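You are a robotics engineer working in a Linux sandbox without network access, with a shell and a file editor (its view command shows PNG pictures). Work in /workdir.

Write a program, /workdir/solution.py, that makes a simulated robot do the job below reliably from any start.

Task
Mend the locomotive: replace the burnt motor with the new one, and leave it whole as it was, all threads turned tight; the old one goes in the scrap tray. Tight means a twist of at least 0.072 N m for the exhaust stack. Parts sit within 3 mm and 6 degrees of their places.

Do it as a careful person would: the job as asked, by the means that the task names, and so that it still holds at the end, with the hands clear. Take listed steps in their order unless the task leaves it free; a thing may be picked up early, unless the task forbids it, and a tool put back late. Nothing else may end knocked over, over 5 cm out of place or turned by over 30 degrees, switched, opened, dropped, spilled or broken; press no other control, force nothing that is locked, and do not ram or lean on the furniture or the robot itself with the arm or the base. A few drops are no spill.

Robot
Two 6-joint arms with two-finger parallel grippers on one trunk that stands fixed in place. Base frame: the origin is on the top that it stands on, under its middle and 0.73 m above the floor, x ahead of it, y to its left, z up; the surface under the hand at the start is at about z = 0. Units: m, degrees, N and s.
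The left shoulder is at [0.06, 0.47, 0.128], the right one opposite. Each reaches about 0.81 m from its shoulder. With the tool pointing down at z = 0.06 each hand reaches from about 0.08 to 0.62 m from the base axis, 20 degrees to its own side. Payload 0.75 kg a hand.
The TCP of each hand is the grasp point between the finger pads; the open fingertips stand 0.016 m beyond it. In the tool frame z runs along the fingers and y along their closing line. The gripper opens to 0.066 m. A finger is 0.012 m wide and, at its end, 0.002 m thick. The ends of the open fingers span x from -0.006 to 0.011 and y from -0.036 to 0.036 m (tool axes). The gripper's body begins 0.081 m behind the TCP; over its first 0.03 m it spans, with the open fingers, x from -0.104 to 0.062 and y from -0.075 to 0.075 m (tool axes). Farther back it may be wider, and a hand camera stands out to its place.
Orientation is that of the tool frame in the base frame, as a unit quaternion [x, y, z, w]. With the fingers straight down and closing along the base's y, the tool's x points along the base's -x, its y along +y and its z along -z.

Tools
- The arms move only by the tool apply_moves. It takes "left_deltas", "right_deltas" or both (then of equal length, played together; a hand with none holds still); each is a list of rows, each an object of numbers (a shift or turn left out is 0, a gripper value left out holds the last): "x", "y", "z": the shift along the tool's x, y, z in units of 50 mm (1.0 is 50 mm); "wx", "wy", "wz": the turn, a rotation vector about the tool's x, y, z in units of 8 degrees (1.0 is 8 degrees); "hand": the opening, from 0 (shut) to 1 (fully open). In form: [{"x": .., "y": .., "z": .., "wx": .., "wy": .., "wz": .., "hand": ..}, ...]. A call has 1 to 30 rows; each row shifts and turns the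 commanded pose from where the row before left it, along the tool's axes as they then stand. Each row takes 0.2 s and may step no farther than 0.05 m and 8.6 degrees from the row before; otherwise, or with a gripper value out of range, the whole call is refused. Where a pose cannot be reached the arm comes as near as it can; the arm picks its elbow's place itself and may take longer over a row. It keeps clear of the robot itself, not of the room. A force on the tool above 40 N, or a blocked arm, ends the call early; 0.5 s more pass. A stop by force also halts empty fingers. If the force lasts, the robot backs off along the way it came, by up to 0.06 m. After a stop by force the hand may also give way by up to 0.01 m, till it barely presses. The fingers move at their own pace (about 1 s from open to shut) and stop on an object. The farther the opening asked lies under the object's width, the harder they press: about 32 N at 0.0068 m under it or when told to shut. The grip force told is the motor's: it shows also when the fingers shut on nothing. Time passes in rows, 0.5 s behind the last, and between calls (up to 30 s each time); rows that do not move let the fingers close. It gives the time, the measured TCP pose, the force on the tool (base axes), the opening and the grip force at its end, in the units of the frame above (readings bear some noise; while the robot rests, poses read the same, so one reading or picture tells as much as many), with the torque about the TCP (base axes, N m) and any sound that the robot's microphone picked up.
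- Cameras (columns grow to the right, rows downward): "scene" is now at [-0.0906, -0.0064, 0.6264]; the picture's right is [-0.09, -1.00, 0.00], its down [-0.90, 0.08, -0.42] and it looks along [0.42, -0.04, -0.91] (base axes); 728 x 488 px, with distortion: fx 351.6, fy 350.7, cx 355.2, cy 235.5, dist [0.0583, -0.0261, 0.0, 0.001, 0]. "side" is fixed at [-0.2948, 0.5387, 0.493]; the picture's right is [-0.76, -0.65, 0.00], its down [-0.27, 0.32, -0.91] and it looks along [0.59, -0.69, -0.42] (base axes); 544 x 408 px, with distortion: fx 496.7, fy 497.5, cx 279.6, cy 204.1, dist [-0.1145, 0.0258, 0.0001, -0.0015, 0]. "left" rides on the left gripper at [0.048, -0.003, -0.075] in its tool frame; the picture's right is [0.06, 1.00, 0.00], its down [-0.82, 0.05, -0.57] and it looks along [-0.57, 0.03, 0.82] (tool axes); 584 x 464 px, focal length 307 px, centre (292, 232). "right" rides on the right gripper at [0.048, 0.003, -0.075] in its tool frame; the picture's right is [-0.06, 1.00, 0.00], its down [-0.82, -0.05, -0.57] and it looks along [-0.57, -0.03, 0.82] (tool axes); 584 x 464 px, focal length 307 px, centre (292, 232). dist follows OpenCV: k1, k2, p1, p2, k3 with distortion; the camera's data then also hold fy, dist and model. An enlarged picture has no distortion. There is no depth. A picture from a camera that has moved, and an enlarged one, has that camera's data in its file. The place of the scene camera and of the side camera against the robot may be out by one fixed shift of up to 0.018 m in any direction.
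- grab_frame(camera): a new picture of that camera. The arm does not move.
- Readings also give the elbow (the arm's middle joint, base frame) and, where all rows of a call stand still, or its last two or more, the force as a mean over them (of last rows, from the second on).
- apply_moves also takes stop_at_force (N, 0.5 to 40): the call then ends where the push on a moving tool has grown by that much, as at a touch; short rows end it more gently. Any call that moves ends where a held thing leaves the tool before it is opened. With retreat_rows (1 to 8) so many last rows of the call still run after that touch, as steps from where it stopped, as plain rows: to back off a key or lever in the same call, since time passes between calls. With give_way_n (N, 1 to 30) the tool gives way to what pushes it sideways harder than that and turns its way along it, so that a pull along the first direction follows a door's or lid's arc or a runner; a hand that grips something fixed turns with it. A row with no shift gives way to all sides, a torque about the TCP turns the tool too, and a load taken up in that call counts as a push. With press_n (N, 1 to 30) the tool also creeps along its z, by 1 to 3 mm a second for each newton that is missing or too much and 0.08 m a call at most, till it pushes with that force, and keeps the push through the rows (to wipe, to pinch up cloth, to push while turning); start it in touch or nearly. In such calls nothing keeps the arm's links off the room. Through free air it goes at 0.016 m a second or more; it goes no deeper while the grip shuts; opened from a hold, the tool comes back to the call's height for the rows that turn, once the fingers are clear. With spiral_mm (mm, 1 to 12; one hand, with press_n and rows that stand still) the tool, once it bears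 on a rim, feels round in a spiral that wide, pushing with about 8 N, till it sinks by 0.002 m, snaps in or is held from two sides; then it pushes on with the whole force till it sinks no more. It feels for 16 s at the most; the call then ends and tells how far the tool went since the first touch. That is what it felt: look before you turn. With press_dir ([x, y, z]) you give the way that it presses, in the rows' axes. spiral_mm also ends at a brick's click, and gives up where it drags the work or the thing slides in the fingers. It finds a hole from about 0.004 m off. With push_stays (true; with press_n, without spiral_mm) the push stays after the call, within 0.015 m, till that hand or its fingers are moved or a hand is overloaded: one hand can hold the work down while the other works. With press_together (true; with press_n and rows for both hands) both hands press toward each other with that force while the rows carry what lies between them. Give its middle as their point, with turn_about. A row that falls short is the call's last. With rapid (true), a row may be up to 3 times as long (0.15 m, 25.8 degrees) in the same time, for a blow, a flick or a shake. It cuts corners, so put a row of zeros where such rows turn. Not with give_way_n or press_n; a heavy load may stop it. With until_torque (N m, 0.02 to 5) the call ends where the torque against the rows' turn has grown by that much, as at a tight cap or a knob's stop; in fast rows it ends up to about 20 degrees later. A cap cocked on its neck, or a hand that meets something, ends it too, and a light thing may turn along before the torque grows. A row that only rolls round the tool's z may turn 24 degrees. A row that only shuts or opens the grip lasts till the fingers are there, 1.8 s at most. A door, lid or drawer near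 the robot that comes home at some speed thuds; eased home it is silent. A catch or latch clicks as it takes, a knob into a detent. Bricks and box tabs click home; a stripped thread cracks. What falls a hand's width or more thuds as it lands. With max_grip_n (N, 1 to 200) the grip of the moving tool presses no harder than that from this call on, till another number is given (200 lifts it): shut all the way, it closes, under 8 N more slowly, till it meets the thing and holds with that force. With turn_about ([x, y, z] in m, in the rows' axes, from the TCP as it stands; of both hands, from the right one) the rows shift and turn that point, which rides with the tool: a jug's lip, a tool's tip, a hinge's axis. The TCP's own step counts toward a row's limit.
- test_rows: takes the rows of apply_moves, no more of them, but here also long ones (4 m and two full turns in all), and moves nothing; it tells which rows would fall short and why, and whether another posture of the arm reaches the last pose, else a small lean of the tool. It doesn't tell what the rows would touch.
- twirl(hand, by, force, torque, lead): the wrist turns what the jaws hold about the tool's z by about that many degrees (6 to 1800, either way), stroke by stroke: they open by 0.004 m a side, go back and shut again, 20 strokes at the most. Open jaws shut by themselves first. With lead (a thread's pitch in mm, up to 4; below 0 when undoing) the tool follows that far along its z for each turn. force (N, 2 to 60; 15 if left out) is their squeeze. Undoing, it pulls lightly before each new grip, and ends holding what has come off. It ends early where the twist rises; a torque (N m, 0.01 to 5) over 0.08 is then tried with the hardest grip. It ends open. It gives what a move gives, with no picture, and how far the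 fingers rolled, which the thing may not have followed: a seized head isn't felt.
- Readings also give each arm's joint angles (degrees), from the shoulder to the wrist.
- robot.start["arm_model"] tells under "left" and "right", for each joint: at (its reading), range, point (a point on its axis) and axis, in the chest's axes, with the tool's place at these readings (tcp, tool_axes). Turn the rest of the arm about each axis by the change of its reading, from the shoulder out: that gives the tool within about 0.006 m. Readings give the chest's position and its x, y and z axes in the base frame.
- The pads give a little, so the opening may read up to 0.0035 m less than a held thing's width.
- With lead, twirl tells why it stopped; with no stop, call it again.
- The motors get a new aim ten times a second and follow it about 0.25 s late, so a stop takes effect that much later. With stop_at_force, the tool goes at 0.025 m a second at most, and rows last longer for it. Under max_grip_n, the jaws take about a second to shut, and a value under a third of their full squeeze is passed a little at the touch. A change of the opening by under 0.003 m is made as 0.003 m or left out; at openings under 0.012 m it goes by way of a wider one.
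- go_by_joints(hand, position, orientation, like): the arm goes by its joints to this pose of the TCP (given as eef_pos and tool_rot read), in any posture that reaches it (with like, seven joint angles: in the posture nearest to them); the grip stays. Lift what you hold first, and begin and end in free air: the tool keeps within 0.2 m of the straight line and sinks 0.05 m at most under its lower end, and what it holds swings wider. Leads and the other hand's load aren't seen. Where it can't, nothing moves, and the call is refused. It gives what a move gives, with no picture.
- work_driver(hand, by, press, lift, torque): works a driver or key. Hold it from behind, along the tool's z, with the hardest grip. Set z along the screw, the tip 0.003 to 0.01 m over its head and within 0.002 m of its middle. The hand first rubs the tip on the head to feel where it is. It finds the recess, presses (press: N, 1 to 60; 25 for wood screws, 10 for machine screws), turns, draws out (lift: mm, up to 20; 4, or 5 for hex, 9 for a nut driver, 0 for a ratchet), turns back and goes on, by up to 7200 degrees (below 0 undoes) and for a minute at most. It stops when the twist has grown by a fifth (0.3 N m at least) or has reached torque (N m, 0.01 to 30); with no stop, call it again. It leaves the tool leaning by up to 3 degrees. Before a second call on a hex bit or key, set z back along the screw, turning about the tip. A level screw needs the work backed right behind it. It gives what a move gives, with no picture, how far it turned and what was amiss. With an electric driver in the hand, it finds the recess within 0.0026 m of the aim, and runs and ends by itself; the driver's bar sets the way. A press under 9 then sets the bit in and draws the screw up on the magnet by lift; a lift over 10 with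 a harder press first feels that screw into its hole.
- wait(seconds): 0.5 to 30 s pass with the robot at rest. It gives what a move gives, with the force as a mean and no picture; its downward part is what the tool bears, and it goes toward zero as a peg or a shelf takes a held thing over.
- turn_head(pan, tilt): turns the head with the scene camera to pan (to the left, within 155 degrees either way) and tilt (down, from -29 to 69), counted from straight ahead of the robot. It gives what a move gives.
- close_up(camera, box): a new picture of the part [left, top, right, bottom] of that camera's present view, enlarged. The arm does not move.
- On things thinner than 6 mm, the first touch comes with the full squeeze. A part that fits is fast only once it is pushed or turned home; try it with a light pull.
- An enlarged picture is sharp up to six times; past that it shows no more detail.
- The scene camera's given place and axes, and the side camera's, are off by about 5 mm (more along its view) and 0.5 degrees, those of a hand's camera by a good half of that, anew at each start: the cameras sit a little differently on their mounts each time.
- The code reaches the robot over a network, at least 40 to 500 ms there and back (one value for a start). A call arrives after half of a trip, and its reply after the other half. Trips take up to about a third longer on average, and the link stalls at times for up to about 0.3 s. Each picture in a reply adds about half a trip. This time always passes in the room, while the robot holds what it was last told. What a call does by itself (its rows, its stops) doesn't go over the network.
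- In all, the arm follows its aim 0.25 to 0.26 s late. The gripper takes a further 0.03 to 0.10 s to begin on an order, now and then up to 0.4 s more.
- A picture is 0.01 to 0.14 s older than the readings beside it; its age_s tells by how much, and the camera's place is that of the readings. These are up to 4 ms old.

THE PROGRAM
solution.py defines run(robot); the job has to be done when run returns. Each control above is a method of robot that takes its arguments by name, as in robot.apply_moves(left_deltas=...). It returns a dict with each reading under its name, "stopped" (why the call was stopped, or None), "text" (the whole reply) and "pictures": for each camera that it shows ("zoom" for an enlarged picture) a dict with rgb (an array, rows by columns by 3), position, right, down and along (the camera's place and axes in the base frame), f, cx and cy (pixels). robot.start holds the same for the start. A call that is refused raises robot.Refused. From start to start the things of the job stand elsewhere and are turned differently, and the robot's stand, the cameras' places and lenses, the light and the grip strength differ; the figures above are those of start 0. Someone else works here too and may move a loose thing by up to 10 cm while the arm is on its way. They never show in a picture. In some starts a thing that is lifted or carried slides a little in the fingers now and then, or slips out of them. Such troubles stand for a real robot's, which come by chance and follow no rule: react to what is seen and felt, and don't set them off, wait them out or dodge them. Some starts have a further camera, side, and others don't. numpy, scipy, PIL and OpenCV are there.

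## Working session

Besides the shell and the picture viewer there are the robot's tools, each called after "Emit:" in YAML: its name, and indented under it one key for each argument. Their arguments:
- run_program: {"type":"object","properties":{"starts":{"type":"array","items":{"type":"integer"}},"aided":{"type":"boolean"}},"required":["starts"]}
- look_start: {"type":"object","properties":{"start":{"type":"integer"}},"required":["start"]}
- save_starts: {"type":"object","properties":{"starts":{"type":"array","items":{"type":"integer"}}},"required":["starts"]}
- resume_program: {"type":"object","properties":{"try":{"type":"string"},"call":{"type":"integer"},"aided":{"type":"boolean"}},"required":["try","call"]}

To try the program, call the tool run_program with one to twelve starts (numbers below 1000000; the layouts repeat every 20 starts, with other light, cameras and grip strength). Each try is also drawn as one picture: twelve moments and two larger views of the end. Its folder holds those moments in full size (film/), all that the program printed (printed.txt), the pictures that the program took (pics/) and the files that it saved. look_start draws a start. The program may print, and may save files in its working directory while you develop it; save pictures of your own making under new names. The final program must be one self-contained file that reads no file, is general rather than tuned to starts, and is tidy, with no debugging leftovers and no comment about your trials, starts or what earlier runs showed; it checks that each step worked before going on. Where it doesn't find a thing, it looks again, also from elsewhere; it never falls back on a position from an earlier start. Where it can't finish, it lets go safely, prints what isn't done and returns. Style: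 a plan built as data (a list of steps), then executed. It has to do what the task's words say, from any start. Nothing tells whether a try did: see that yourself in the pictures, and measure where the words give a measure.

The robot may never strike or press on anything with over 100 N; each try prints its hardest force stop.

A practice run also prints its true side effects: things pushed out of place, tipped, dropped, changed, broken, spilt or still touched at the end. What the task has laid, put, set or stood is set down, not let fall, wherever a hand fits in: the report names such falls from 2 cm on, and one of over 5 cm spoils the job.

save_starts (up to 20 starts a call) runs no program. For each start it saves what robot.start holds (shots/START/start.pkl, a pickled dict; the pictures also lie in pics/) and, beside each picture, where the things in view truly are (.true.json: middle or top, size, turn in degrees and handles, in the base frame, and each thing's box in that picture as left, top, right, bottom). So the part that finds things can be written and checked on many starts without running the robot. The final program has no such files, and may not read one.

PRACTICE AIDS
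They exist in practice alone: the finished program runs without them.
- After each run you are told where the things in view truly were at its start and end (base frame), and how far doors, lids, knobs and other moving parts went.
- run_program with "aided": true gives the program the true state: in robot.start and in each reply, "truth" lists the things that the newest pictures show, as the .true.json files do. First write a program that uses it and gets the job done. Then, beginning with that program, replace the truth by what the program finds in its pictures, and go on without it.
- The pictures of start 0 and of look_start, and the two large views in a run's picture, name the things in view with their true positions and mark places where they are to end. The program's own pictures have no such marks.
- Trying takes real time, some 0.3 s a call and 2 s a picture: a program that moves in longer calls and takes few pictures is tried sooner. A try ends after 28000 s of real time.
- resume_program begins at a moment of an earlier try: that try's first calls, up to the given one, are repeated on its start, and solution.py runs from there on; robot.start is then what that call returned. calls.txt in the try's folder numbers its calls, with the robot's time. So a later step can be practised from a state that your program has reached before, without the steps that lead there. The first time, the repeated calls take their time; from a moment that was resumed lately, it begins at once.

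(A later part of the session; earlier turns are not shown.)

```bash
cd /workdir; grep -n 'STEP\|PRINT\|TEXT\|MOVED\|DROP\|INJECT\|STOPPED' runs/039_start43/log.txt | cut -c1-220 | head -50; echo; grep -n 'STEP\|PRINT\|TEXT\|MOVED\|DROP\|INJECT\|STOPPED' runs/039_start51/log.txt | cut -c1-220 | head -70
```

```text
1:[0] === STEP 0 find the things sim 0.0 real 0 pics 0
7:[5] === STEP 1 put the new motor within reach sim 8.2 real 33 pics 3
36:[40] === STEP 2 unscrew the exhaust stack sim 103.7 real 188 pics 13
92:[115] === STEP 3 lift off the bonnet sim 276.9 real 490 pics 24
108:[136] === STEP 4 lift out the battery pack sim 329.4 real 575 pics 27
124:[159] === STEP 5 pull off the motor clip sim 384.1 real 674 pics 30
132:[165] TEXT apply_moves ['heard: pop']
144:[183] === STEP 6 put the burnt motor in the scrap tray sim 440.4 real 781 pics 34
164:[211] === STEP 7 fit the new motor sim 507.5 real 899 pics 40
183:[226] PRINT Trying to fit the new motor: the locomotive is not where it was.
209:[257] PRINT Trying to fit the new motor: the locomotive is not where it was.
223:[277] PRINT Trying to fit the new motor: the new motor is not where it was.
274:[377] PRINT Trying to fit the new motor: the fingers did not close on the new motor.
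327:[460] PRINT Trying to fit the new motor: the locomotive is not where it was.
353:[491] PRINT Trying to fit the new motor: the locomotive is not where it was.
379:[523] PRINT Trying to fit the new motor: the locomotive is not where it was.
405:[555] PRINT Trying to fit the new motor: the locomotive is not where it was.
406:[555] PRINT GAVE UP at fit the new motor

1:[0] === STEP 0 find the things sim 0.0 real 0 pics 0
7:[5] === STEP 1 put the new motor within reach sim 7.4 real 31 pics 3
35:[39] === STEP 2 unscrew the exhaust stack sim 87.3 real 168 pics 12
90:[119] === STEP 3 lift off the bonnet sim 257.1 real 465 pics 22
106:[143] === STEP 4 lift out the battery pack sim 310.9 real 550 pics 25
122:[165] === STEP 5 pull off the motor clip sim 361.8 real 642 pics 28
130:[174] TEXT apply_moves ['heard: pop']
142:[190] === STEP 6 put the burnt motor in the scrap tray sim 416.8 real 737 pics 32
162:[219] === STEP 7 fit the new motor sim 481.5 real 855 pics 38
191:[250] === STEP 8 press the motor clip home sim 541.6 real 979 pics 45
192:[250] WILL DROP after 107
205:[262] INJECTED motor clip [ 138.9 -204.7  109.8   -0.2    0.1 -121.4] w 0.0
206:[262] PRINT Trying to press the motor clip home: the right hand was stopped: the held thing left the tool.
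221:[308] TEXT apply_moves ['right hand out of reach, approached as far as the arm can: row 1 (row 1: the arm is stretched; short by 0.01 m and 1.0 degrees)']
222:[309] TEXT apply_moves ['right hand out of reach, approached as far as the arm can: row 5 (row 5: the arm is stretched; short by 0.003 m and 3.0 degrees)']
224:[311] TEXT apply_moves ['right hand out of reach, approached as far as the arm can: row 22 (row 22: the arm is stretched; short by 0.006 m and 3.0 degrees)']
225:[312] TEXT apply_moves ['right hand out of reach, approached as far as the arm can: row 1 (row 1: the arm is stretched; short by 0.006 m and 3.0 degrees)']
226:[314] TEXT apply_moves ['right hand out of reach, approached as far as the arm can: row 1 (row 1: the arm is stretched; short by 0.01 m and 5.0 degrees)']
227:[316] TEXT apply_moves ['right hand out of reach, approached as far as the arm can: row 1 (row 1: the arm is stretched; short by 0.016 m and 6.0 degrees)']
231:[319] TEXT apply_moves ['right hand out of reach, approached as far as the arm can: row 18 (row 18: the arm is stretched; short by 0.008 m and 8.0 degrees)']
233:[322] TEXT apply_moves ['right hand out of reach, approached as far as the arm can: row 2 (row 2: joint 6 at its end (1 is at the shoulder); short by 0.014 m and 8.0 degrees)']
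234:[365] PRINT Trying to press the motor clip home: the right hand does not get to its place.
237:[369] TEXT apply_moves ['right hand out of reach, approached as far as the arm can: row 4 (row 4: the arm is stretched; short by 0.02 m and 4.0 degrees)']
241:[371] TEXT apply_moves ['right hand out of reach, approached as far as the arm can: row 1 (row 1: the arm is stretched; short by 0.009 m and 5.0 degrees)']
242:[374] TEXT apply_moves ['right hand out of reach, approached as far as the arm can: row 6 (row 6: the arm is stretched; short by 0.034 m and 8.0 degrees)']
243:[375] TEXT apply_moves ['right hand out of reach, approached as far as the arm can: row 2 (row 2: the arm is stretched; short by 0.01 m and 6.0 degrees)']
244:[377] TEXT apply_moves ["right hand out of reach, approached as far as the arm can: row 15 (row 15: the arm would meet the robot's body; short by 0.019 m and 6.0 degrees)"]
246:[379] TEXT apply_moves ["right hand out of reach, approached as far as the arm can: row 1 (row 1: the arm would meet the robot's body; short by 0.021 m and 8.0 degrees)"]
248:[382] TEXT apply_moves ['right hand out of reach, approached as far as the arm can: row 3 (row 3: the arm is stretched; short by 0.012 m and 1.0 degrees)']
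249:[383] TEXT apply_moves ["right hand out of reach, approached as far as the arm can: row 4 (row 4: the arm would meet the robot's body; short by 0.003 m and 2.0 degrees)"]
251:[385] TEXT apply_moves ['right hand out of reach, approached as far as the arm can: row 8 (row 8: the arm is stretched; short by 0.005 m and 1.0 degrees)']
252:[386] TEXT apply_moves ['right hand out of reach, approached as far as the arm can: row 1 (row 1: the arm is stretched; short by 0.026 m and 7.0 degrees)']
255:[388] TEXT apply_moves ["right hand out of reach, approached as far as the arm can: row 9 (row 9: the arm would meet the robot's body; short by 0.022 m and 5.0 degrees)"]
258:[394] STOPPED apply_moves stopped in row 17 (left hand): the force on the tool passed its limit at 80 N (the readings are from after the stop); the commanded pose is now the measured one
259:[394] TEXT apply_moves ['stops so far: 1, the hardest at 80 N', 'stopped in row 17 (left hand): the force on the tool passed its limit at 80 N (the readings are from after the stop); the commanded pose is now the mea
260:[394] PRINT Trying to press the motor clip home: the left hand was stopped: stopped in row 17 (left hand): the force on the tool passed its limit at 80 N (the readings are from after the stop); the commanded pose is 
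262:[395] TEXT wait ['stops so far: 1, the hardest at 80 N']
263:[396] TEXT apply_moves ['stops so far: 1, the hardest at 80 N']
264:[397] TEXT apply_moves ['stops so far: 1, the hardest at 80 N']
267:[398] TEXT apply_moves ['stops so far: 1, the hardest at 80 N']
268:[399] TEXT apply_moves ['stops so far: 1, the hardest at 80 N']
269:[401] TEXT apply_moves ['stops so far: 1, the hardest at 80 N']
270:[403] TEXT apply_moves ['stops so far: 1, the hardest at 80 N']
271:[404] TEXT apply_moves ['stops so far: 1, the hardest at 80 N']
273:[406] TEXT apply_moves ['stops so far: 1, the hardest at 80 N']
275:[408] TEXT apply_moves ['stops so far: 1, the hardest at 80 N']
277:[410] TEXT apply_moves ['stops so far: 1, the hardest at 80 N']
280:[412] TEXT apply_moves ['stops so far: 1, the hardest at 80 N']
281:[413] TEXT apply_moves ['stops so far: 1, the hardest at 80 N']
282:[414] TEXT apply_moves ['stops so far: 1, the hardest at 80 N']
283:[416] TEXT apply_moves ['right hand out of reach, approached as far as the arm can: row 9 (row 9: joint 6 at its end (1 is at the shoulder); short by 0.008 m and 3.0 degrees)', 'stops so far: 1, the hardest at 80 N']
284:[417] TEXT apply_moves ['stops so far: 1, the hardest at 80 N']
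285:[419] TEXT apply_moves ['right hand out of reach, approached as far as the arm can: row 6 (row 6: joint 6 at its end (1 is at the shoulder); short by 0.017 m and 5.0 degrees)', 'stops so far: 1, the hardest at 80 N']
286:[420] TEXT apply_moves ['right hand out of reach, approached as far as the arm can: row 1 (row 1: joint 6 at its end (1 is at the shoulder); short by 0.012 m and 2.0 degrees)', 'stops so far: 1, the hardest at 80 N']
288:[422] TEXT apply_moves ['right hand out of reach, approached as far as the arm can: row 1 (row 1: joint 6 at its end (1 is at the shoulder); short by 0.032 m and 7.0 degrees)', 'stops so far: 1, the hardest at 80 N']
289:[423] TEXT apply_moves ["right hand out of reach, approached as far as the arm can: row 29 (row 29: the arm would meet the robot's body; short by 0.008 m and 4.0 degrees)", 'stops so far: 1, the hardest at 80 N']
290:[424] TEXT apply_moves ["right hand out of reach, approached as far as the arm can: row 1 (row 1: the arm would meet the robot's body; short by 0.011 m and 5.0 degrees)", 'stops so far: 1, the hardest at 80 N']
291:[426] TEXT apply_moves ['right hand out of reach, approached as far as the arm can: row 11 (row 11: the arm is stretched; short by 0.029 m and 5.0 degrees)', 'stops so far: 1, the hardest at 80 N']
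292:[427] TEXT apply_moves ['right hand out of reach, approached as far as the arm can: row 1 (row 1: the arm is stretched; short by 0.008 m and 2.0 degrees)', 'stops so far: 1, the hardest at 80 N']
293:[429] TEXT apply_moves ['right hand out of reach, approached as far as the arm can: row 8 (row 8: joint 4 at its end (1 is at the shoulder); short by 0.012 m and 3.0 degrees)', 'stops so far: 1, the hardest at 80 N']
294:[430] TEXT apply_moves ['stops so far: 1, the hardest at 80 N']
295:[431] TEXT apply_moves ['right hand out of reach, approached as far as the arm can: row 20 (row 20: joint 6 at its end (1 is at the shoulder); short by 0.006 m and 3.0 degrees)', 'stops so far: 1, the hardest at 80 N
299:[433] TEXT apply_moves ['right hand out of reach, approached as far as the arm can: row 8 (row 8: joint 6 at its end (1 is at the shoulder); short by 0.039 m and 6.0 degrees)', 'stops so far: 1, the hardest at 80 N']
300:[434] TEXT apply_moves ['stops so far: 1, the hardest at 80 N']
301:[435] TEXT apply_moves ['stops so far: 1, the hardest at 80 N']
303:[437] TEXT apply_moves ['right hand out of reach, approached as far as the arm can: row 3 (row 3: the arm is stretched; short by 0.004 m and 0.0 degrees)', 'stops so far: 1, the hardest at 80 N']
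304:[438] TEXT apply_moves ['stops so far: 1, the hardest at 80 N']
305:[439] TEXT apply_moves ['stops so far: 1, the hardest at 80 N']
306:[440] TEXT apply_moves ['stops so far: 1, the hardest at 80 N']
307:[441] TEXT apply_moves ['stops so far: 1, the hardest at 80 N']
```

```bash
cd /workdir; grep -c 'out of reach' runs/0[23]*/log.txt | grep -v ':0' ; echo; for f in $(grep -l 'out of reach' runs/0[23]*/log.txt); do echo $f; grep 'out of reach' $f | head -2 | cut -c1-220; done; echo; sed -n 206,224p runs/039_start51/log.txt | cut -c1-200; grep -n '^30[4-9] \|^31[0-2] ' runs/039_start51/trace.txt | cut -c1-250; head -5 runs/037_start101/calls.txt
```

```text
runs/035_start5/log.txt:1
runs/039_start45/log.txt:35
runs/039_start51/log.txt:40

runs/035_start5/log.txt
[455] TEXT apply_moves ['right hand out of reach, approached as far as the arm can: row 1 (row 1: the arm is stretched; short by 0.008 m and 1.0 degrees)']
runs/039_start45/log.txt
[43] TEXT apply_moves ['left hand out of reach, approached as far as the arm can: row 1 (row 1: the arm is stretched; short by 0.005 m and 0.0 degrees)']
[46] TEXT apply_moves ['right hand out of reach, approached as far as the arm can: row 11 (row 11: the arm would meet the other arm; short by 0.02 m and 5.0 degrees)']
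runs/039_start51/log.txt
[308] TEXT apply_moves ['right hand out of reach, approached as far as the arm can: row 1 (row 1: the arm is stretched; short by 0.01 m and 1.0 degrees)']
[309] TEXT apply_moves ['right hand out of reach, approached as far as the arm can: row 5 (row 5: the arm is stretched; short by 0.003 m and 3.0 degrees)']

[262] PRINT Trying to press the motor clip home: the right hand was stopped: the held thing left the tool.
[262]   recover right
[264]    shut 0.0 18.6
[266]   find right locomotive
[268]    L066 l locomot s=0.74 c=0.75 v=8.8 d=[ 0.3 -0.7 -0.3 -0.3  0.   0. ] T[331 -20  56]y-105t0
[268]   find right motor clip
[268]   hunt right motor clip
[275]   H01 study motor clip lead [ 139.  -204.5    0. ] score 0.64 mid [ 140. -203.   17.] down [ 0.02 -0.01 -1.  ] T[ 142 -202   15]y-121t0 67s
[277]   O01 T[ 142 -202   15]y-121t0
[279]   O02 T[ 142 -202   15]y-121t0
[282]   O03 T[ 142 -202   15]y-121t0
[282]   spots [ 138. -210.    0.] [ 142. -198.    0.] [ 138. -220.    0.] [ 134. -104.   17.] [126. -94.  17.] [ 126. -105.   18.] [185. -44.   0.] [178. -29.   0.]
[289]   H02 study motor clip lead [ 133.5 -104.    17.1] score 0.00 mid [121. -96.  49.] down [-0.7   0.07  0.71] T[ 142 -202   15]y-121t0 40s
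[296]   H03 study motor clip lead [184.7 -43.5   0. ] score 0.00 mid [147. -96.  56.] down [-0.53 -0.78  0.32] T[ 142 -202   15]y-121t0 37s
[303]   H04 study motor clip lead [325.1 -47.   37.8] score 0.00 mid [342. -50.  80.] down [ 0.26 -0.01  0.97] T[ 142 -202   15]y-121t0 37s
[308] TEXT apply_moves ['right hand out of reach, approached as far as the arm can: row 1 (row 1: the arm is stretched; short by 0.01 m and 1.0 degrees)']
[309] TEXT apply_moves ['right hand out of reach, approached as far as the arm can: row 5 (row 5: the arm is stretched; short by 0.003 m and 3.0 degrees)']
[310]   H05 study motor clip lead [334.9 -11.3  37.9] score 0.00 mid [314. -34.  49.] down [-0.06  0.04  1.  ] T[ 142 -202   15]y-121t0 34s
[311] TEXT apply_moves ['right hand out of reach, approached as far as the arm can: row 22 (row 22: the arm is stretched; short by 0.006 m and 3.0 degrees)']
240:304 apply 23 r 872.8 [307.4 -42.2 188.6] F [3.6, 6.6, 1.9] T [-0.03, -0.09, -0.04] w 0.0658 0.0 q [59.  26.4 60.3  2.3 91.1 -4.3] aim [58.9 25.6 61.8  1.9 90.3 -3.9]  
241:306 apply 23 r 889.6 [380.7  -0.3 195.6] F [-0.3, -1.0, 1.0] T [-0.01, -0.07, -0.03] w 0.0658 0.0 q [  55.    50.8   15.1    2.1  107.  -127.7] aim [  54.8   47.    24.1    1.8  102.3 -127.9]  
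242:308 apply 30 r 902.2 [380.5   0.1 196. ] F [3.1, 3.8, 0.9] T [-0.13, 0.07, 0.01] w 0.0658 0.0 q [  55.    50.8   15.1    2.3  106.9 -127.7] aim [ 63.2  45.4  26.2   1.8 101.2 120.4]  
243:309 apply 11 r 903.9 [387.4  -3.3 192.3] F [4.4, 7.5, 0.8] T [-0.16, 0.08, 0.02] w 0.0658 0.1 q [ 54.1  50.7  16.1   2.4 106.1 -99.7] aim [ 63.2  45.4  26.2   1.8 101.2 120.4]  
244:311 apply 30 r 919.5 [306.8  24.  225.8] F [-1.8, -3.9, 0.4] T [-0.03, -0.05, -0.02] w 0.0658 0.1 q [ 62.9  48.6  13.    1.7 111.6  81.6] aim [56.2  9.  85.7  1.6 82.2 -6.5]  
245:312 apply 5 r 920.5 [302.8  27.  227.9] F [0.0, -0.5, 1.2] T [-0.16, 0.03, 0.0] w 0.0658 0.1 q [ 63.3  49.1  11.8   1.9 111.8  85.2] aim [56.2  9.  85.7  1.6 82.2 -6.5]  
1 2.6 s apply_moves
2 5.1 s apply_moves
3 5.6 s grab_frame
4 10.3 s grab_frame
5 10.9 s close_up
```

```bash
cd /workdir; sed -n 144,226p runs/039_start43/log.txt | cut -c1-200
```

```text
[183] === STEP 6 put the burnt motor in the scrap tray sim 440.4 real 781 pics 34
[183]   find right scrap tray
[185]    L041 l tray s=0.89 c=0.81 v=7.5 d=[ -1.6 -17.9  -4.9  -0.6  -0.7  -1.9] T[ 362 -283   13]y-84t0
[185]   choose burnt motor right w 28 pt [ 2. -0. 14.] tool down [-0. -0.  1.] part down [-0.  0. -1.] rest [-0. -0. -1.] usual
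[185]   find right locomotive
[187]    L042 l locomot s=0.73 c=0.75 v=8.9 d=[ 0.   1.2 -0.5 -0.1  0.2 -0. ] T[248 -38  56]y-116t0
[187]   choose burnt motor right w 28 pt [ 2. -0. 14.] tool down [ 0. -0.  1.] part down [ 0.  0. -1.] rest [-0. -0. -1.] usual
[187]   reach_for right burnt motor
[189]    L043 l locomot s=0.70 c=0.68 v=7.5 d=[-0.1 -1.   0.3 -0.1 -0.1  0.1] T[248 -38  56]y-116t0
[190]    settle 0 [-0.1 -0.2  1.   0.1  0.3 -0.1]
[191]    shut 0.0271 18.6
[192]   lift right
[194]    L044 l motor s=0.50 c=1.00 v=4.6 d=[-0.5 -0.1  0.  -0.1 -0.   0.1] T[242 -52  72]y-117t1
[194]    L045 l motor s=0.50 c=1.00 v=4.6 d=[-0.5 -0.1  0.  -0.1 -0.   0.1] T[242 -52  72]y-117t1
[196]    L046 l tray s=0.71 c=0.84 v=2.2 d=[-0.3  0.4  0.5 -0.1 -0.   0.1] T[ 362 -283   13]y-84t0
[196]    L047 l tray s=0.71 c=0.85 v=2.1 d=[ 2.1  0.4  0.5 -0.4 -0.1  0.2] T[ 362 -283   13]y-84t0
[206]    lower None 35.6/2 34.4/2 32.4/1 30.6/1 28.4/1 26.0/2 25.9/4 25.6/9
[206]   release right
[209]   find right burnt motor
[211]    L048 l motor s=0.77 c=1.00 v=4.7 d=[ 0.2  0.2 -0.2 -0.1  0.4 -0.2] T[ 360 -283   15]y-85t0
[211] === STEP 7 fit the new motor sim 507.5 real 899 pics 40
[211]   choose new motor right w 28 pt [ 2. -0. 14.] tool down [-0.01  0.03  1.  ] part down [-0.01 -0.03 -1.  ] rest [-0. -0. -1.] usual
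[211]   find right new motor
[213]    L049 l motor s=0.94 c=0.45 v=5.0 d=[-9.2 -1.1 -2.1 -0.9  0.6 -3.3] T[124  38  11]y-31t0
[213]   choose new motor right w 28 pt [ 2. -0. 14.] tool down [ 0.01 -0.02  1.  ] part down [ 0.01  0.02 -1.  ] rest [-0. -0. -1.] usual
[213]   reach_for right new motor
[215]    L050 l motor s=0.84 c=0.43 v=4.8 d=[-0.4 -0.1 -0.5 -0.3  0.4  0. ] T[124  38  11]y-31t0
[218]    settle 2 [ 0.9 -0.2  0.7 -0.2  0.3  0.2]
[219]    shut 0.0271 19.7
[220]   lift right
[222]    L051 l motor s=0.87 c=0.48 v=4.7 d=[-0.5 -0.  -0.1 -0.   0.2  0. ] T[124  33  28]y-31t2
[222]    L052 l motor s=0.86 c=0.48 v=4.7 d=[-0.5 -0.  -0.1 -0.   0.2  0. ] T[124  33  28]y-31t2
[222]   offer right
[224]    L053 l motor s=0.79 c=0.53 v=4.7 d=[ 0.2 -0.   0.7  0.1  0.1  0.1] T[242 -52  84]y-116t1
[224]    L054 l motor s=0.79 c=0.53 v=4.7 d=[ 0.2 -0.   0.7  0.2  0.1  0.1] T[242 -52  84]y-116t1
[224]    L055 l locomot s=0.71 c=0.67 v=2.7 d=[-0.3 -0.2 -0.2 -0.1 -0.   0.2] T[248 -38  56]y-116t0
[226]    L056 l motor s=0.79 c=0.55 v=4.7 d=[ 0.1  0.1  0.1  0.1 -0.1 -0.1] T[243 -49  59]y-116t0
[226]    L057 l motor s=0.78 c=0.55 v=4.7 d=[-0.   0.1  0.   0.1  0.  -0.1] T[243 -49  59]y-116t0
[226]    L058 l locomot s=0.55 c=0.25 v=2.8 BAD d=[ 0.3  0.1  0.3 -0.1 -0.1 -0.1] T[248 -38  56]y-116t0
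[226] PRINT Trying to fit the new motor: the locomotive is not where it was.
[226]   recover right
[227]   park right
[227]   spot [ 440. -170.    0.    0.    0. -120.]
[239]    lower None 33.4/2 30.1/0 29.6/1 28.0/3 24.8/0 23.4/1 21.9/3 21.8/3 21.5/4 21.4/8
[239]   release right
[242]   find right locomotive
[244]    L059 l locomot s=0.77 c=0.79 v=8.1 d=[ 0.3  2.  -0.  -0.1  0.3 -0.1] T[248 -38  56]y-116t0
[244]   choose new motor right w 28 pt [ 2. -0. 14.] tool down [-0.02 -0.02  1.  ] part down [-0.02  0.02 -1.  ] rest [-0. -0. -1.] usual
[244]   find right new motor
[246]    L060 l motor s=0.69 c=0.48 v=4.9 d=[ 0.2  0.6 -0.2 -0.2  0.  -0.1] T[ 429 -148   11]y-118t0
[246]   choose new motor right w 28 pt [ 2. -0. 14.] tool down [ 0. -0.  1.] part down [ 0.  0. -1.] rest [-0. -0. -1.] usual
[246]   reach_for right new motor
[248]    L061 l motor s=0.68 c=0.42 v=4.8 d=[-0.3 -0.2 -0.3 -0.  -0.1  0.1] T[ 429 -148   11]y-118t0
[249]    settle 0 [ 0.3 -0.3 -0.7  0.1 -0.3  0.2]
[250]    shut 0.0271 19.1
[251]   lift right
[253]    L062 l motor s=0.78 c=0.44 v=4.4 d=[ 0.1  0.1 -0.3  0.3 -0.2  0.2] T[ 426 -150   32]y-118t2
[253]    L063 l motor s=0.78 c=0.44 v=4.4 d=[ 0.1  0.1 -0.3  0.3 -0.2  0.2] T[ 426 -150   32]y-118t2
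[253]   offer right
[255]    L064 l motor s=0.84 c=0.55 v=4.5 d=[ 0.4 -0.   0.8  0.  -0.1  0. ] T[243 -53  79]y-116t1
[255]    L065 l motor s=0.84 c=0.55 v=4.5 d=[ 0.4 -0.   0.8  0.  -0.1  0. ] T[243 -53  79]y-116t1
[255]    L066 l locomot s=0.70 c=0.65 v=2.6 d=[ 0.  -1.6  0.  -0.1 -0.1 -0. ] T[248 -38  56]y-116t0
[257]    L067 l motor s=0.82 c=0.57 v=4.5 d=[-0.   0.  -0.   0.1  0.1 -0. ] T[242 -51  57]y-116t1
[257]    L068 l motor s=0.82 c=0.57 v=4.5 d=[-0.   0.  -0.   0.1  0.1 -0. ] T[242 -51  57]y-116t1
[257]    L069 l locomot s=0.56 c=0.32 v=2.6 BAD d=[-0.2 -0.4  0.7 -0.2 -0.1  0.1] T[248 -38  56]y-116t0
[257] PRINT Trying to fit the new motor: the locomotive is not where it was.
[257]   recover right
[258]   park right
[258]   spot [ 440. -170.    0.    0.    0. -120.]
[268]    lower None 30.6/0 30.4/1 29.6/3 25.6/-0 25.1/3 23.3/2 23.2/5 22.8/10
[268]   release right
[271]   find right locomotive
[273]    L070 l locomot s=0.76 c=0.79 v=8.2 d=[-0.3  1.6 -0.1 -0.   0.3 -0. ] T[248 -38  56]y-116t0
[273]   choose new motor right w 28 pt [ 2. -0. 14.] tool down [-0.02 -0.01  1.  ] part down [-0.02  0.01 -1.  ] rest [-0. -0. -1.] usual
[273]   find right new motor
[275]    L071 l motor s=0.69 c=0.48 v=4.8 d=[-0.1  1.1 -0.4  0.   0.  -0.3] T[ 429 -148   11]y-118t0
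[275]   choose new motor right w 28 pt [ 2. -0. 14.] tool down [0. 0. 1.] part down [ 0. -0. -1.] rest [-0. -0. -1.] usual
[275]   reach_for right new motor
[277]    L072 l motor s=0.00 c=0.01 v=4.8 BAD d=[ 0.  0. -0. -0. -0.  0.] T[455 -54  11]y-118t0
[277] PRINT Trying to fit the new motor: the new motor is not where it was.
[277]   recover right
[280]   find right locomotive
[282]    L073 l locomot s=0.75 c=0.81 v=8.2 d=[-0.1 -0.2  0.  -0.1  0.3  0.1] T[248 -38  56]y-116t0
```

```bash
cd /workdir; cat src/c_vision.py
```

```text
# --------------------------------------------------------------------------------- vision

Fit = namedtuple("Fit", "pose score colour length")
WAYS = 12


def ramp(x, low, high):
    return np.clip((x - low) / (high - low), 0, 1)


class View:
    """One picture. camera is its pose in the base frame; screens are (shape, pose, margin) in the way."""

    def __init__(self, picture, camera=None):
        rgb, self.f = picture["rgb"], picture["f"]
        self.centre = np.array([picture["cx"], picture["cy"]]) - 0.5
        if picture.get("dist") is not None:
            K = np.array([[self.f, 0, self.centre[0]], [0, self.f, self.centre[1]], [0, 0, 1]])
            lens = K.copy()
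            lens[1, 1] = picture["fy"]
            rgb = cv2.undistort(rgb, lens, np.array(picture["dist"]), None, K)
        self.camera = told_camera(picture) if camera is None else camera
        self.rgb, self.size = rgb, np.array(rgb.shape[1::-1])
        self.image = cv2.GaussianBlur(rgb.astype(np.float32), (0, 0), 0.7)
        self.screens, self.maps = [], {}

    def project(self, points):
        return self.pixels(carry(inv(self.camera), points))

    def pixels(self, local):
        return local[..., :2] / np.maximum(local[..., 2:], MM) * self.f + self.centre

    def on_level(self, pixel, z):
        """Where the ray through a pixel meets the level z."""
        ray = self.camera[:3, :3] @ np.r_[(np.asarray(pixel) - self.centre) / self.f, 1]
        return self.camera[:3, 3] + ray * (z - self.camera[2, 3]) / ray[2]

    def in_sight(self, points, screens):
        pixel = self.project(points)
        ok = ((pixel > 3) & (pixel < self.size - 4)).all(1)
        for shape, T, margin in screens:
            back = inv(T)
            ok[ok] = ~shape.hides(carry(back, self.camera[:3, 3]), carry(back, points[ok]), margin)
        return ok

    def shows(self, shape, T, points):
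        """Which points of the shape at T are in the picture and in plain sight."""
        return self.in_sight(carry(T, points), [(shape, T, -0.15 * MM)] + self.screens)

    def outline(self, shape, T, step=4.0):
        points, ways = shape.edge_points(carry(inv(T), self.camera[:3, 3]), step / self.f)
        ok = self.shows(shape, T, points)
        return points[ok], ways[ok]

    def colour(self, name):
        """How much each pixel looks like a named colour, 0 to 1."""
        if name not in self.maps:
            r, g, b = cv2.split(cv2.GaussianBlur(self.image, (0, 0), 1.0) + 6)
            self.maps[name] = COLOURS[name](r, g, b).astype(np.float32)
        return self.maps[name]

    def edge_distance(self):
        """For each of a dozen directions, how far each pixel is from an edge that runs that way."""
        if "edges" not in self.maps:
            image = cv2.GaussianBlur(self.image, (0, 0), 0.7)
            light = cv2.GaussianBlur(norm(image, axis=2), (0, 0), 1.5) + 60
            dx, dy = (cv2.Sobel(image, cv2.CV_32F, *d) / 8 / light[..., None] for d in ((1, 0), (0, 1)))
            xx, yy, xy = (dx * dx).sum(2), (dy * dy).sum(2), (dx * dy).sum(2)
            angle, strength = 0.5 * np.arctan2(2 * xy, xx - yy), np.sqrt(xx + yy) * 10000
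            found = cv2.Canny((strength * np.cos(angle)).astype(np.int16), (strength * np.sin(angle)).astype(np.int16),
                              200, 380, L2gradient=True) > 0
            turn = angle / np.pi * WAYS
            self.maps["edges"] = np.stack([cv2.distanceTransform(
                (~(found & (abs((turn - k + WAYS / 2) % WAYS - WAYS / 2) < 1.1))).astype(np.uint8), cv2.DIST_L2, 3)
                for k in range(WAYS)]).clip(0, 99)
        return self.maps["edges"]

    def nearest_edges(self, pixel, normal, reach):
        """How far along each normal the likeliest edge lies, and how clear it is."""
        offset = np.arange(-reach - 1, reach + 1.01, 0.5)
        along = normal[:, ::-1] * [1, -1]
        profile = 0
        for k in range(-2, 3):
            at = ((pixel + k * along)[:, None] + offset[:, None] * normal[:, None]).astype(np.float32)
            profile = profile + cv2.remap(self.image, at, None, cv2.INTER_LINEAR, borderMode=cv2.BORDER_REPLICATE) / 5
        slope, offset = norm(profile[:, 2:] - profile[:, :-2], axis=2), offset[1:-1]
        contrast = slope / (norm(profile[:, 1:-1], axis=2) + 60)
        peak = (slope[:, 1:-1] >= slope[:, :-2]) & (slope[:, 1:-1] > slope[:, 2:])
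        merit = peak * np.minimum(contrast[:, 1:-1], 0.08) * np.exp(-0.5 * (offset[1:-1] / (0.6 * reach)) ** 2)
        row, i = np.arange(len(pixel)), merit.argmax(1) + 1
        a, b, c = slope[row, i - 1], slope[row, i], slope[row, i + 1]
        fine = 0.5 * np.clip(0.5 * (a - c) / np.minimum(a - 2 * b + c, -1e-6), -1, 1)
        return offset[i] + fine, ramp(contrast[row, i], 0.015, 0.055) * peak.any(1)

    def painted(self, shape, T, count=900):
        """Points on the faces in sight, by colour."""
        if not len(shape.paint):
            return {}
        points, paint = shape.face_points(count)
        ok = self.shows(shape, T, points)
        return {name: points[ok & (paint == name)] for name in COLOURS if (ok & (paint == name)).any()}

    def colour_match(self, painted, local):
        """The share of the painted points that show their colour, for each pose in the camera's frame."""
        total, count = np.zeros(len(local)), 0
        for name, points in painted.items():
            pixel = self.pixels(points @ local[:, :3, :3].transpose(0, 2, 1) + local[:, None, :3, 3])
            u, v = np.clip(pixel.round().astype(int), 0, self.size - 1).transpose(2, 0, 1)
            total += self.colour(name)[v, u].sum(1)
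            count += len(points)
        return total / count if count else total + 1

    def refine(self, shape, T, guess, unsure, reaches=(6, 4, 3, 2, 2)):
        """Pulls the shape's edges onto those of the picture, from T on and not far from the guess."""
        pivot = guess @ pose(shape.middle)
        to_camera, firm = inv(self.camera), 1 / unsure ** 2
        for reach in reaches:
            points, ways = self.outline(shape, T)
            if len(points) < 12:
                return Fit(T, 0.0, 0.0, 0.0)
            pixel = self.project(carry(T, points))
            normal = unit(self.project(carry(T, points + 0.1 * MM * ways)) - pixel)[:, ::-1] * [-1, 1]
            offset, clear = self.nearest_edges(pixel, normal, reach)
            target = pixel + offset[:, None] * normal
            for k in range(5):
                world = carry(T, points)
                local = carry(to_camera, world)
                miss = ((self.pixels(local) - target) * normal).sum(1)
                pull = np.c_[normal, -(normal * local[:, :2]).sum(1) / local[:, 2]] * self.f / local[:, 2:]
                pull = pull @ to_camera[:3, :3] @ pivot[:3, :3]
                J = np.c_[pull, np.cross(carry(inv(pivot), world), pull)]
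                scale = max(0.6, 0.35 * reach * 0.8 ** k)
                weight = clear / (1 + (miss / scale) ** 2) ** 2 / (8 * scale ** 2)
                strayed = untwist(inv(pivot) @ T @ inv(guess) @ pivot)
                slope = J.T @ (weight * miss) + firm * strayed
                step = np.linalg.solve(J.T @ (J * weight[:, None]) + np.diag(firm), slope)
                T = pivot @ twist(-step) @ inv(pivot) @ T
        colour = self.colour_match(self.painted(shape, T), (to_camera @ T)[None])[0]
        return Fit(T, np.mean((clear > 0.3) & (abs(miss) < 1)), colour, 4 * local[:, 2].sum() / self.f / shape.size)

    def likeness(self, points, ways, painted, local, blur):
        """How well an outline and its colours match, to within blur pixels, at each pose in the camera's frame."""
        turn = local[:, :3, :3].transpose(0, 2, 1).astype(np.float32)
        at = points.astype(np.float32) @ turn + local[:, None, :3, 3].astype(np.float32)
        along = ways.astype(np.float32) @ turn
        course = along[..., :2] * at[..., 2:] - at[..., :2] * along[..., 2:]
        way = np.round(np.arctan2(course[..., 0], -course[..., 1]) / np.pi * WAYS).astype(int) % WAYS
        u, v = np.clip(self.pixels(at).round().astype(int), 0, self.size - 1).transpose(2, 0, 1)
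        on_edge = 1 / (1 + (self.edge_distance()[way, v, u] / blur) ** 2)
        return on_edge.mean(1) + 0.6 * self.colour_match(painted, local)

    def rough_places(self, shape, guess, unsure, keep):
        """A few likely poses round the guess, by a search that narrows from coarse to fine."""
        points, ways = self.outline(shape, guess, 3.0)
        if len(points) < 12:
            return []
        thin = np.linspace(0, len(points) - 1, min(len(points), 180)).astype(int)
        points, ways = points[thin], ways[thin]
        painted = self.painted(shape, guess, 250)
        pivot, rng = guess @ pose(shape.middle), np.random.default_rng(0)
        before, after = inv(self.camera) @ pivot, inv(pivot) @ guess
        depth, radius = norm(before[:3, 3]), norm(points - shape.middle, axis=1).mean()
        per_pixel = depth / self.f * np.r_[1, 1, 1, np.full(3, 1 / radius)]
        per_pixel[2] *= min(3, depth / radius)
        trials = np.vstack([np.zeros(6), rng.normal(size=(3000, 6)) * unsure])
        blur = np.clip(np.sort(unsure / per_pixel)[-2] * 0.4, 3, 16)
        while True:
            moves = np.tile(np.eye(4), (len(trials), 1, 1))
            moves[:, :3, :3], moves[:, :3, 3] = Rotation.from_rotvec(trials[:, 3:]).as_matrix(), trials[:, :3]
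            merit = self.likeness(points, ways, painted, before @ moves @ after, blur)
            merit -= 0.002 * ((trials / unsure) ** 2).sum(1)
            order, best = np.argsort(-merit), []
            while len(order) and len(best) < (keep if blur <= 2 else 20):
                best.append(trials[order[0]])
                order = order[norm((trials[order] - best[-1]) / per_pixel, axis=1) > 1.5 * blur]
            if blur <= 2:
                return [pivot @ twist(v) @ after for v in best]
            jitter = np.minimum(per_pixel * blur * 0.6, unsure * 0.5)
            trials = np.vstack([best, np.repeat(best, 60, 0) + rng.normal(size=(60 * len(best), 6)) * jitter])
            blur = max(2, blur * 0.7)

    def locate(self, shape, guess, unsure, keep=4, shakes=12):
        """The best fit of the shape near the guess; unsure is along and about the shape's axes."""
        middle, rng = pose(shape.middle), np.random.default_rng(0)

        def worth(fit):
            return merit_of(fit) - 0.004 * np.sum((untwist(inv(guess @ middle) @ fit.pose @ middle) / unsure) ** 2)

        starts = [guess] + self.rough_places(shape, guess, unsure, keep)
        best = max((self.refine(shape, T, guess, unsure) for T in starts), key=worth)
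        for _ in range(shakes):
            pivot = best.pose @ middle
            nearer = unit(inv(pivot)[:3] @ self.camera[:, 3]) * rng.normal() * unsure[2]
            shake = untwist(inv(pivot) @ guess @ middle) * [0, 0, 0, 1, 1, 0] + np.r_[nearer, 0, 0, 0]
            shake += rng.normal(size=6) * np.minimum(unsure, spread(0.7, 0.7, 1, 0.5))
            best = max(best, self.refine(shape, pivot @ twist(shake) @ inv(middle), guess, unsure), key=worth)
        return best

    def verify(self, shape, guess, unsure, *wider):
        """The fit near the guess, unless a wider search finds one that is clearly better."""
        near, *far = (self.locate(shape, guess, axes) for axes in (unsure, *wider))
        return max([near, *filter(convincing, far)], key=lambda fit: merit_of(fit) + 0.07 * (fit is near))

    def sweep(self, shape, place, radius, yaws=range(0, 360, 45)):
        """The best fit of the shape standing within about that radius of a place, turned any way."""
        unsure = spread(radius / 2 / MM, 5, 1, 16)
        return max((self.locate(shape, pose(place, spin("z", yaw)), unsure, 2, 0) for yaw in yaws), key=merit_of)

    def tumbled(self, shape, guess, rests):
        """The best fit of the shape lying about where the guess does: on a side that it rests on, or any way up."""
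        rng, eye, place = np.random.default_rng(0), self.camera[:3, 3], carry(guess, shape.middle)
        blur, floor = 0.055 * shape.size * self.f / norm(place - eye), carry(guess, shape.corners)[:, 2].min()
        points, paint = shape.face_points(80)
        painted = {name: points[paint == name] for name in COLOURS if (paint == name).any()}
        lies = [(pose(turn=spin("z", yaw)) @ shape.laid(down), 0.0) for down in rests for yaw in range(0, 360, 15)]
        lies += [(shape.laid(-turn[2], turn), rng.uniform(0, 0.012)) for turn in Rotation.random(500, rng).as_matrix()]
        found = []
        for T, rise in lies:
            T = shifted(T, *place[:2], floor + rise)
            points, ways = shape.edge_points(carry(inv(T), eye), 2 * blur / self.f)
            ok = ~shape.hides(carry(inv(T), eye), points)
            trials = np.tile(T, (200, 1, 1))
            trials[:, :2, 3] += rng.normal(size=(200, 2)) * shape.size / 6
            likeness = self.likeness(points[ok], ways[ok], painted, inv(self.camera) @ trials, blur)
            found.append((likeness.max(), trials[likeness.argmax()]))
        unsure = spread(60 * shape.size, 60 * shape.size, 9, 9)
        fits = sorted((self.locate(shape, T, unsure, 2, 0) for _, T in sorted(found, key=first)[-24:]), key=evidence)
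        return max((self.locate(shape, fit.pose, 0.7 * unsure, 3, 6) for fit in fits[-4:]), key=evidence)

    def blobs(self, colour, radius, paper):
        """(strength, place) of the spots of about that radius where the table, short of the paper, has that colour."""
        x, y = np.meshgrid(np.arange(-0.15, 0.75, 3 * MM), np.arange(-0.65, 0.65, 3 * MM))
        table, eye = np.stack([x, y, 0 * x], axis=2), self.camera[:3, 3]
        seen = (x < np.interp(y, paper[:, 1], paper[:, 0])) & (np.hypot(x, y) > 0.055)
        seen &= np.hypot(x - eye[0], y - eye[1]) < 1.5 * eye[2]
        seen[seen] = self.in_sight(table[seen], self.screens)
        if not seen.any():
            return []
        rgb = cv2.remap(self.image, self.project(table).astype(np.float32), None, cv2.INTER_LINEAR) + 1
        match = COLOURS[colour](*cv2.split(rgb * WOOD / np.median(rgb[seen], axis=0) + 6)) * seen
        near, wide = (gaussian_filter(match, blur) / np.maximum(gaussian_filter(seen * 1.0, blur), least)
                      for blur, least in ((0.23 * radius / MM, 0.6), (0.58 * radius / MM, 0.3)))
        strength = near - 0.9 * wide
        peak = (strength == maximum_filter(strength, int(radius / MM))) & (strength > 0.05)
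        return list(zip(strength[peak], table[peak]))

    def patches(self, colour, z):
        """The places on the level z of the patches of a colour, the largest first."""
        mask = cv2.morphologyEx((self.colour(colour) > 0.5).astype(np.uint8), cv2.MORPH_CLOSE, np.ones((5, 5)))
        _, _, stats, centres = cv2.connectedComponentsWithStats(mask)
        return [self.on_level(centres[k], z) * [1, 1, 0] for k in 1 + np.argsort(-stats[1:, 4]) if stats[k, 4] > 40]

    def paper_foot(self):
        """Points along the line where, going away from the robot, the wood gives way to paper or wall."""
        x, y = np.meshgrid(np.arange(0.15, 0.85, 0.005), np.arange(-0.45, 0.45, 0.01))
        table = np.c_[x.ravel(), y.ravel(), np.zeros(x.size)]
        seen = self.in_sight(table, self.screens).reshape(x.shape)
        pixel = self.project(table).astype(np.float32).reshape(*x.shape, 2)
        red, _, blue = cv2.split(cv2.remap(self.image, pixel, None, cv2.INTER_LINEAR) + 1)
        wood = seen & (x < 0.4)
        pale = seen & (blue / red > 1.25 * np.median((blue / red)[wood])) & (red > 0.6 * np.median(red[wood]))
        pale = cv2.morphologyEx(pale.astype(np.uint8), cv2.MORPH_OPEN, np.ones((3, 3)))
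        foot = grey_opening(np.where(pale.any(1), x[0, pale.argmax(1)], x.max()), 15)
        return np.c_[foot, y[:, 0], np.zeros(len(y))]


def merit_of(fit):
    return fit.score + 0.5 * fit.colour


def evidence(fit):
    """How much speaks for a fit: the edges found, less those missed, and the colours."""
    return (0.5 * fit.score - 0.2) * fit.length + 0.5 * fit.colour


def agreement(views, shape, T):
    """Fits the shape to one view after the other. Gives all the evidence, the pose, and the second best score."""
    fits = []
    for view in views:
        fits.append(view.locate(shape, T, spread(2.5, 2.5, 3, 3), 1, 2))
        T = fits[-1].pose if fits[-1].score > 0.5 else T
    return sum(map(evidence, fits)), T, sorted(fit.score * convincing(fit) for fit in fits)[-2:][0]


def convincing(fit):
    return fit.score > 0.4 and fit.colour > 0.2 and merit_of(fit) > 0.75


def told_camera(picture):
    axes = np.c_[picture["right"], picture["down"], picture["along"]]
    return pose(picture["position"], Rotation.from_matrix(axes).as_matrix())


COLOURS = {
    "yellow": lambda r, g, b: ramp(b / r, 0.42, 0.27) * ramp(g / r, 0.35, 0.48) * ramp(r, 40, 70),
    "red": lambda r, g, b: ramp(g / r, 0.55, 0.38) * ramp(b / g, 0.5, 0.7) * ramp(r, 30, 50),
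    "green": lambda r, g, b: ramp(g / r, 1.05, 1.3) * ramp(g / b, 1.0, 1.2),
    "blue": lambda r, g, b: ramp(b / r, 1.1, 1.4) * ramp(b / g, 1.0, 1.2),
    "pale": lambda r, g, b: ramp(b / r, 0.55, 0.7) * ramp(r, 70, 110) * ramp(b / r, 1.4, 1.2),
    "black": lambda r, g, b: ramp(r + g + b, 260, 160),
    "sooty": lambda r, g, b: ramp(r + g + b, 300, 60),
    "white": lambda r, g, b: ramp(b / r, 0.6, 0.75) * ramp(r + g + b, 220, 450),
}
WOOD = np.array([190.0, 145.0, 95.0])
MISTAKEN_FOR = {"sooty": ("black", "dark"), "white": ("pale", "grey", "blue")}
```

```bash
cd /workdir/dev; cat lv.py; python lv.py 039_start43 55 58 69 51 2>&1 | tail -5
```

```text
"""view logged fits: lv.py run n n n"""
from bun import *
import sys
ims=[]
for n in sys.argv[2:]:
    v=undump(glob.glob(f'/workdir/runs/{sys.argv[1]}/L{int(n):03d}.pkl')[0]); d=v.d; m=Shape(*d['shape'])
    im=ov(v,[(m,d['fit'][0])],1.1 if v.size[0]<600 else 0.9,0.7); cv2.putText(im,f"{n} {d['name_']} {d['fit'][1]:.2f} {d['fit'][2]:.2f}",(5,20),0,0.6,(255,255,255),2); ims.append(im)
grid(ims,min(3,len(ims)))
```

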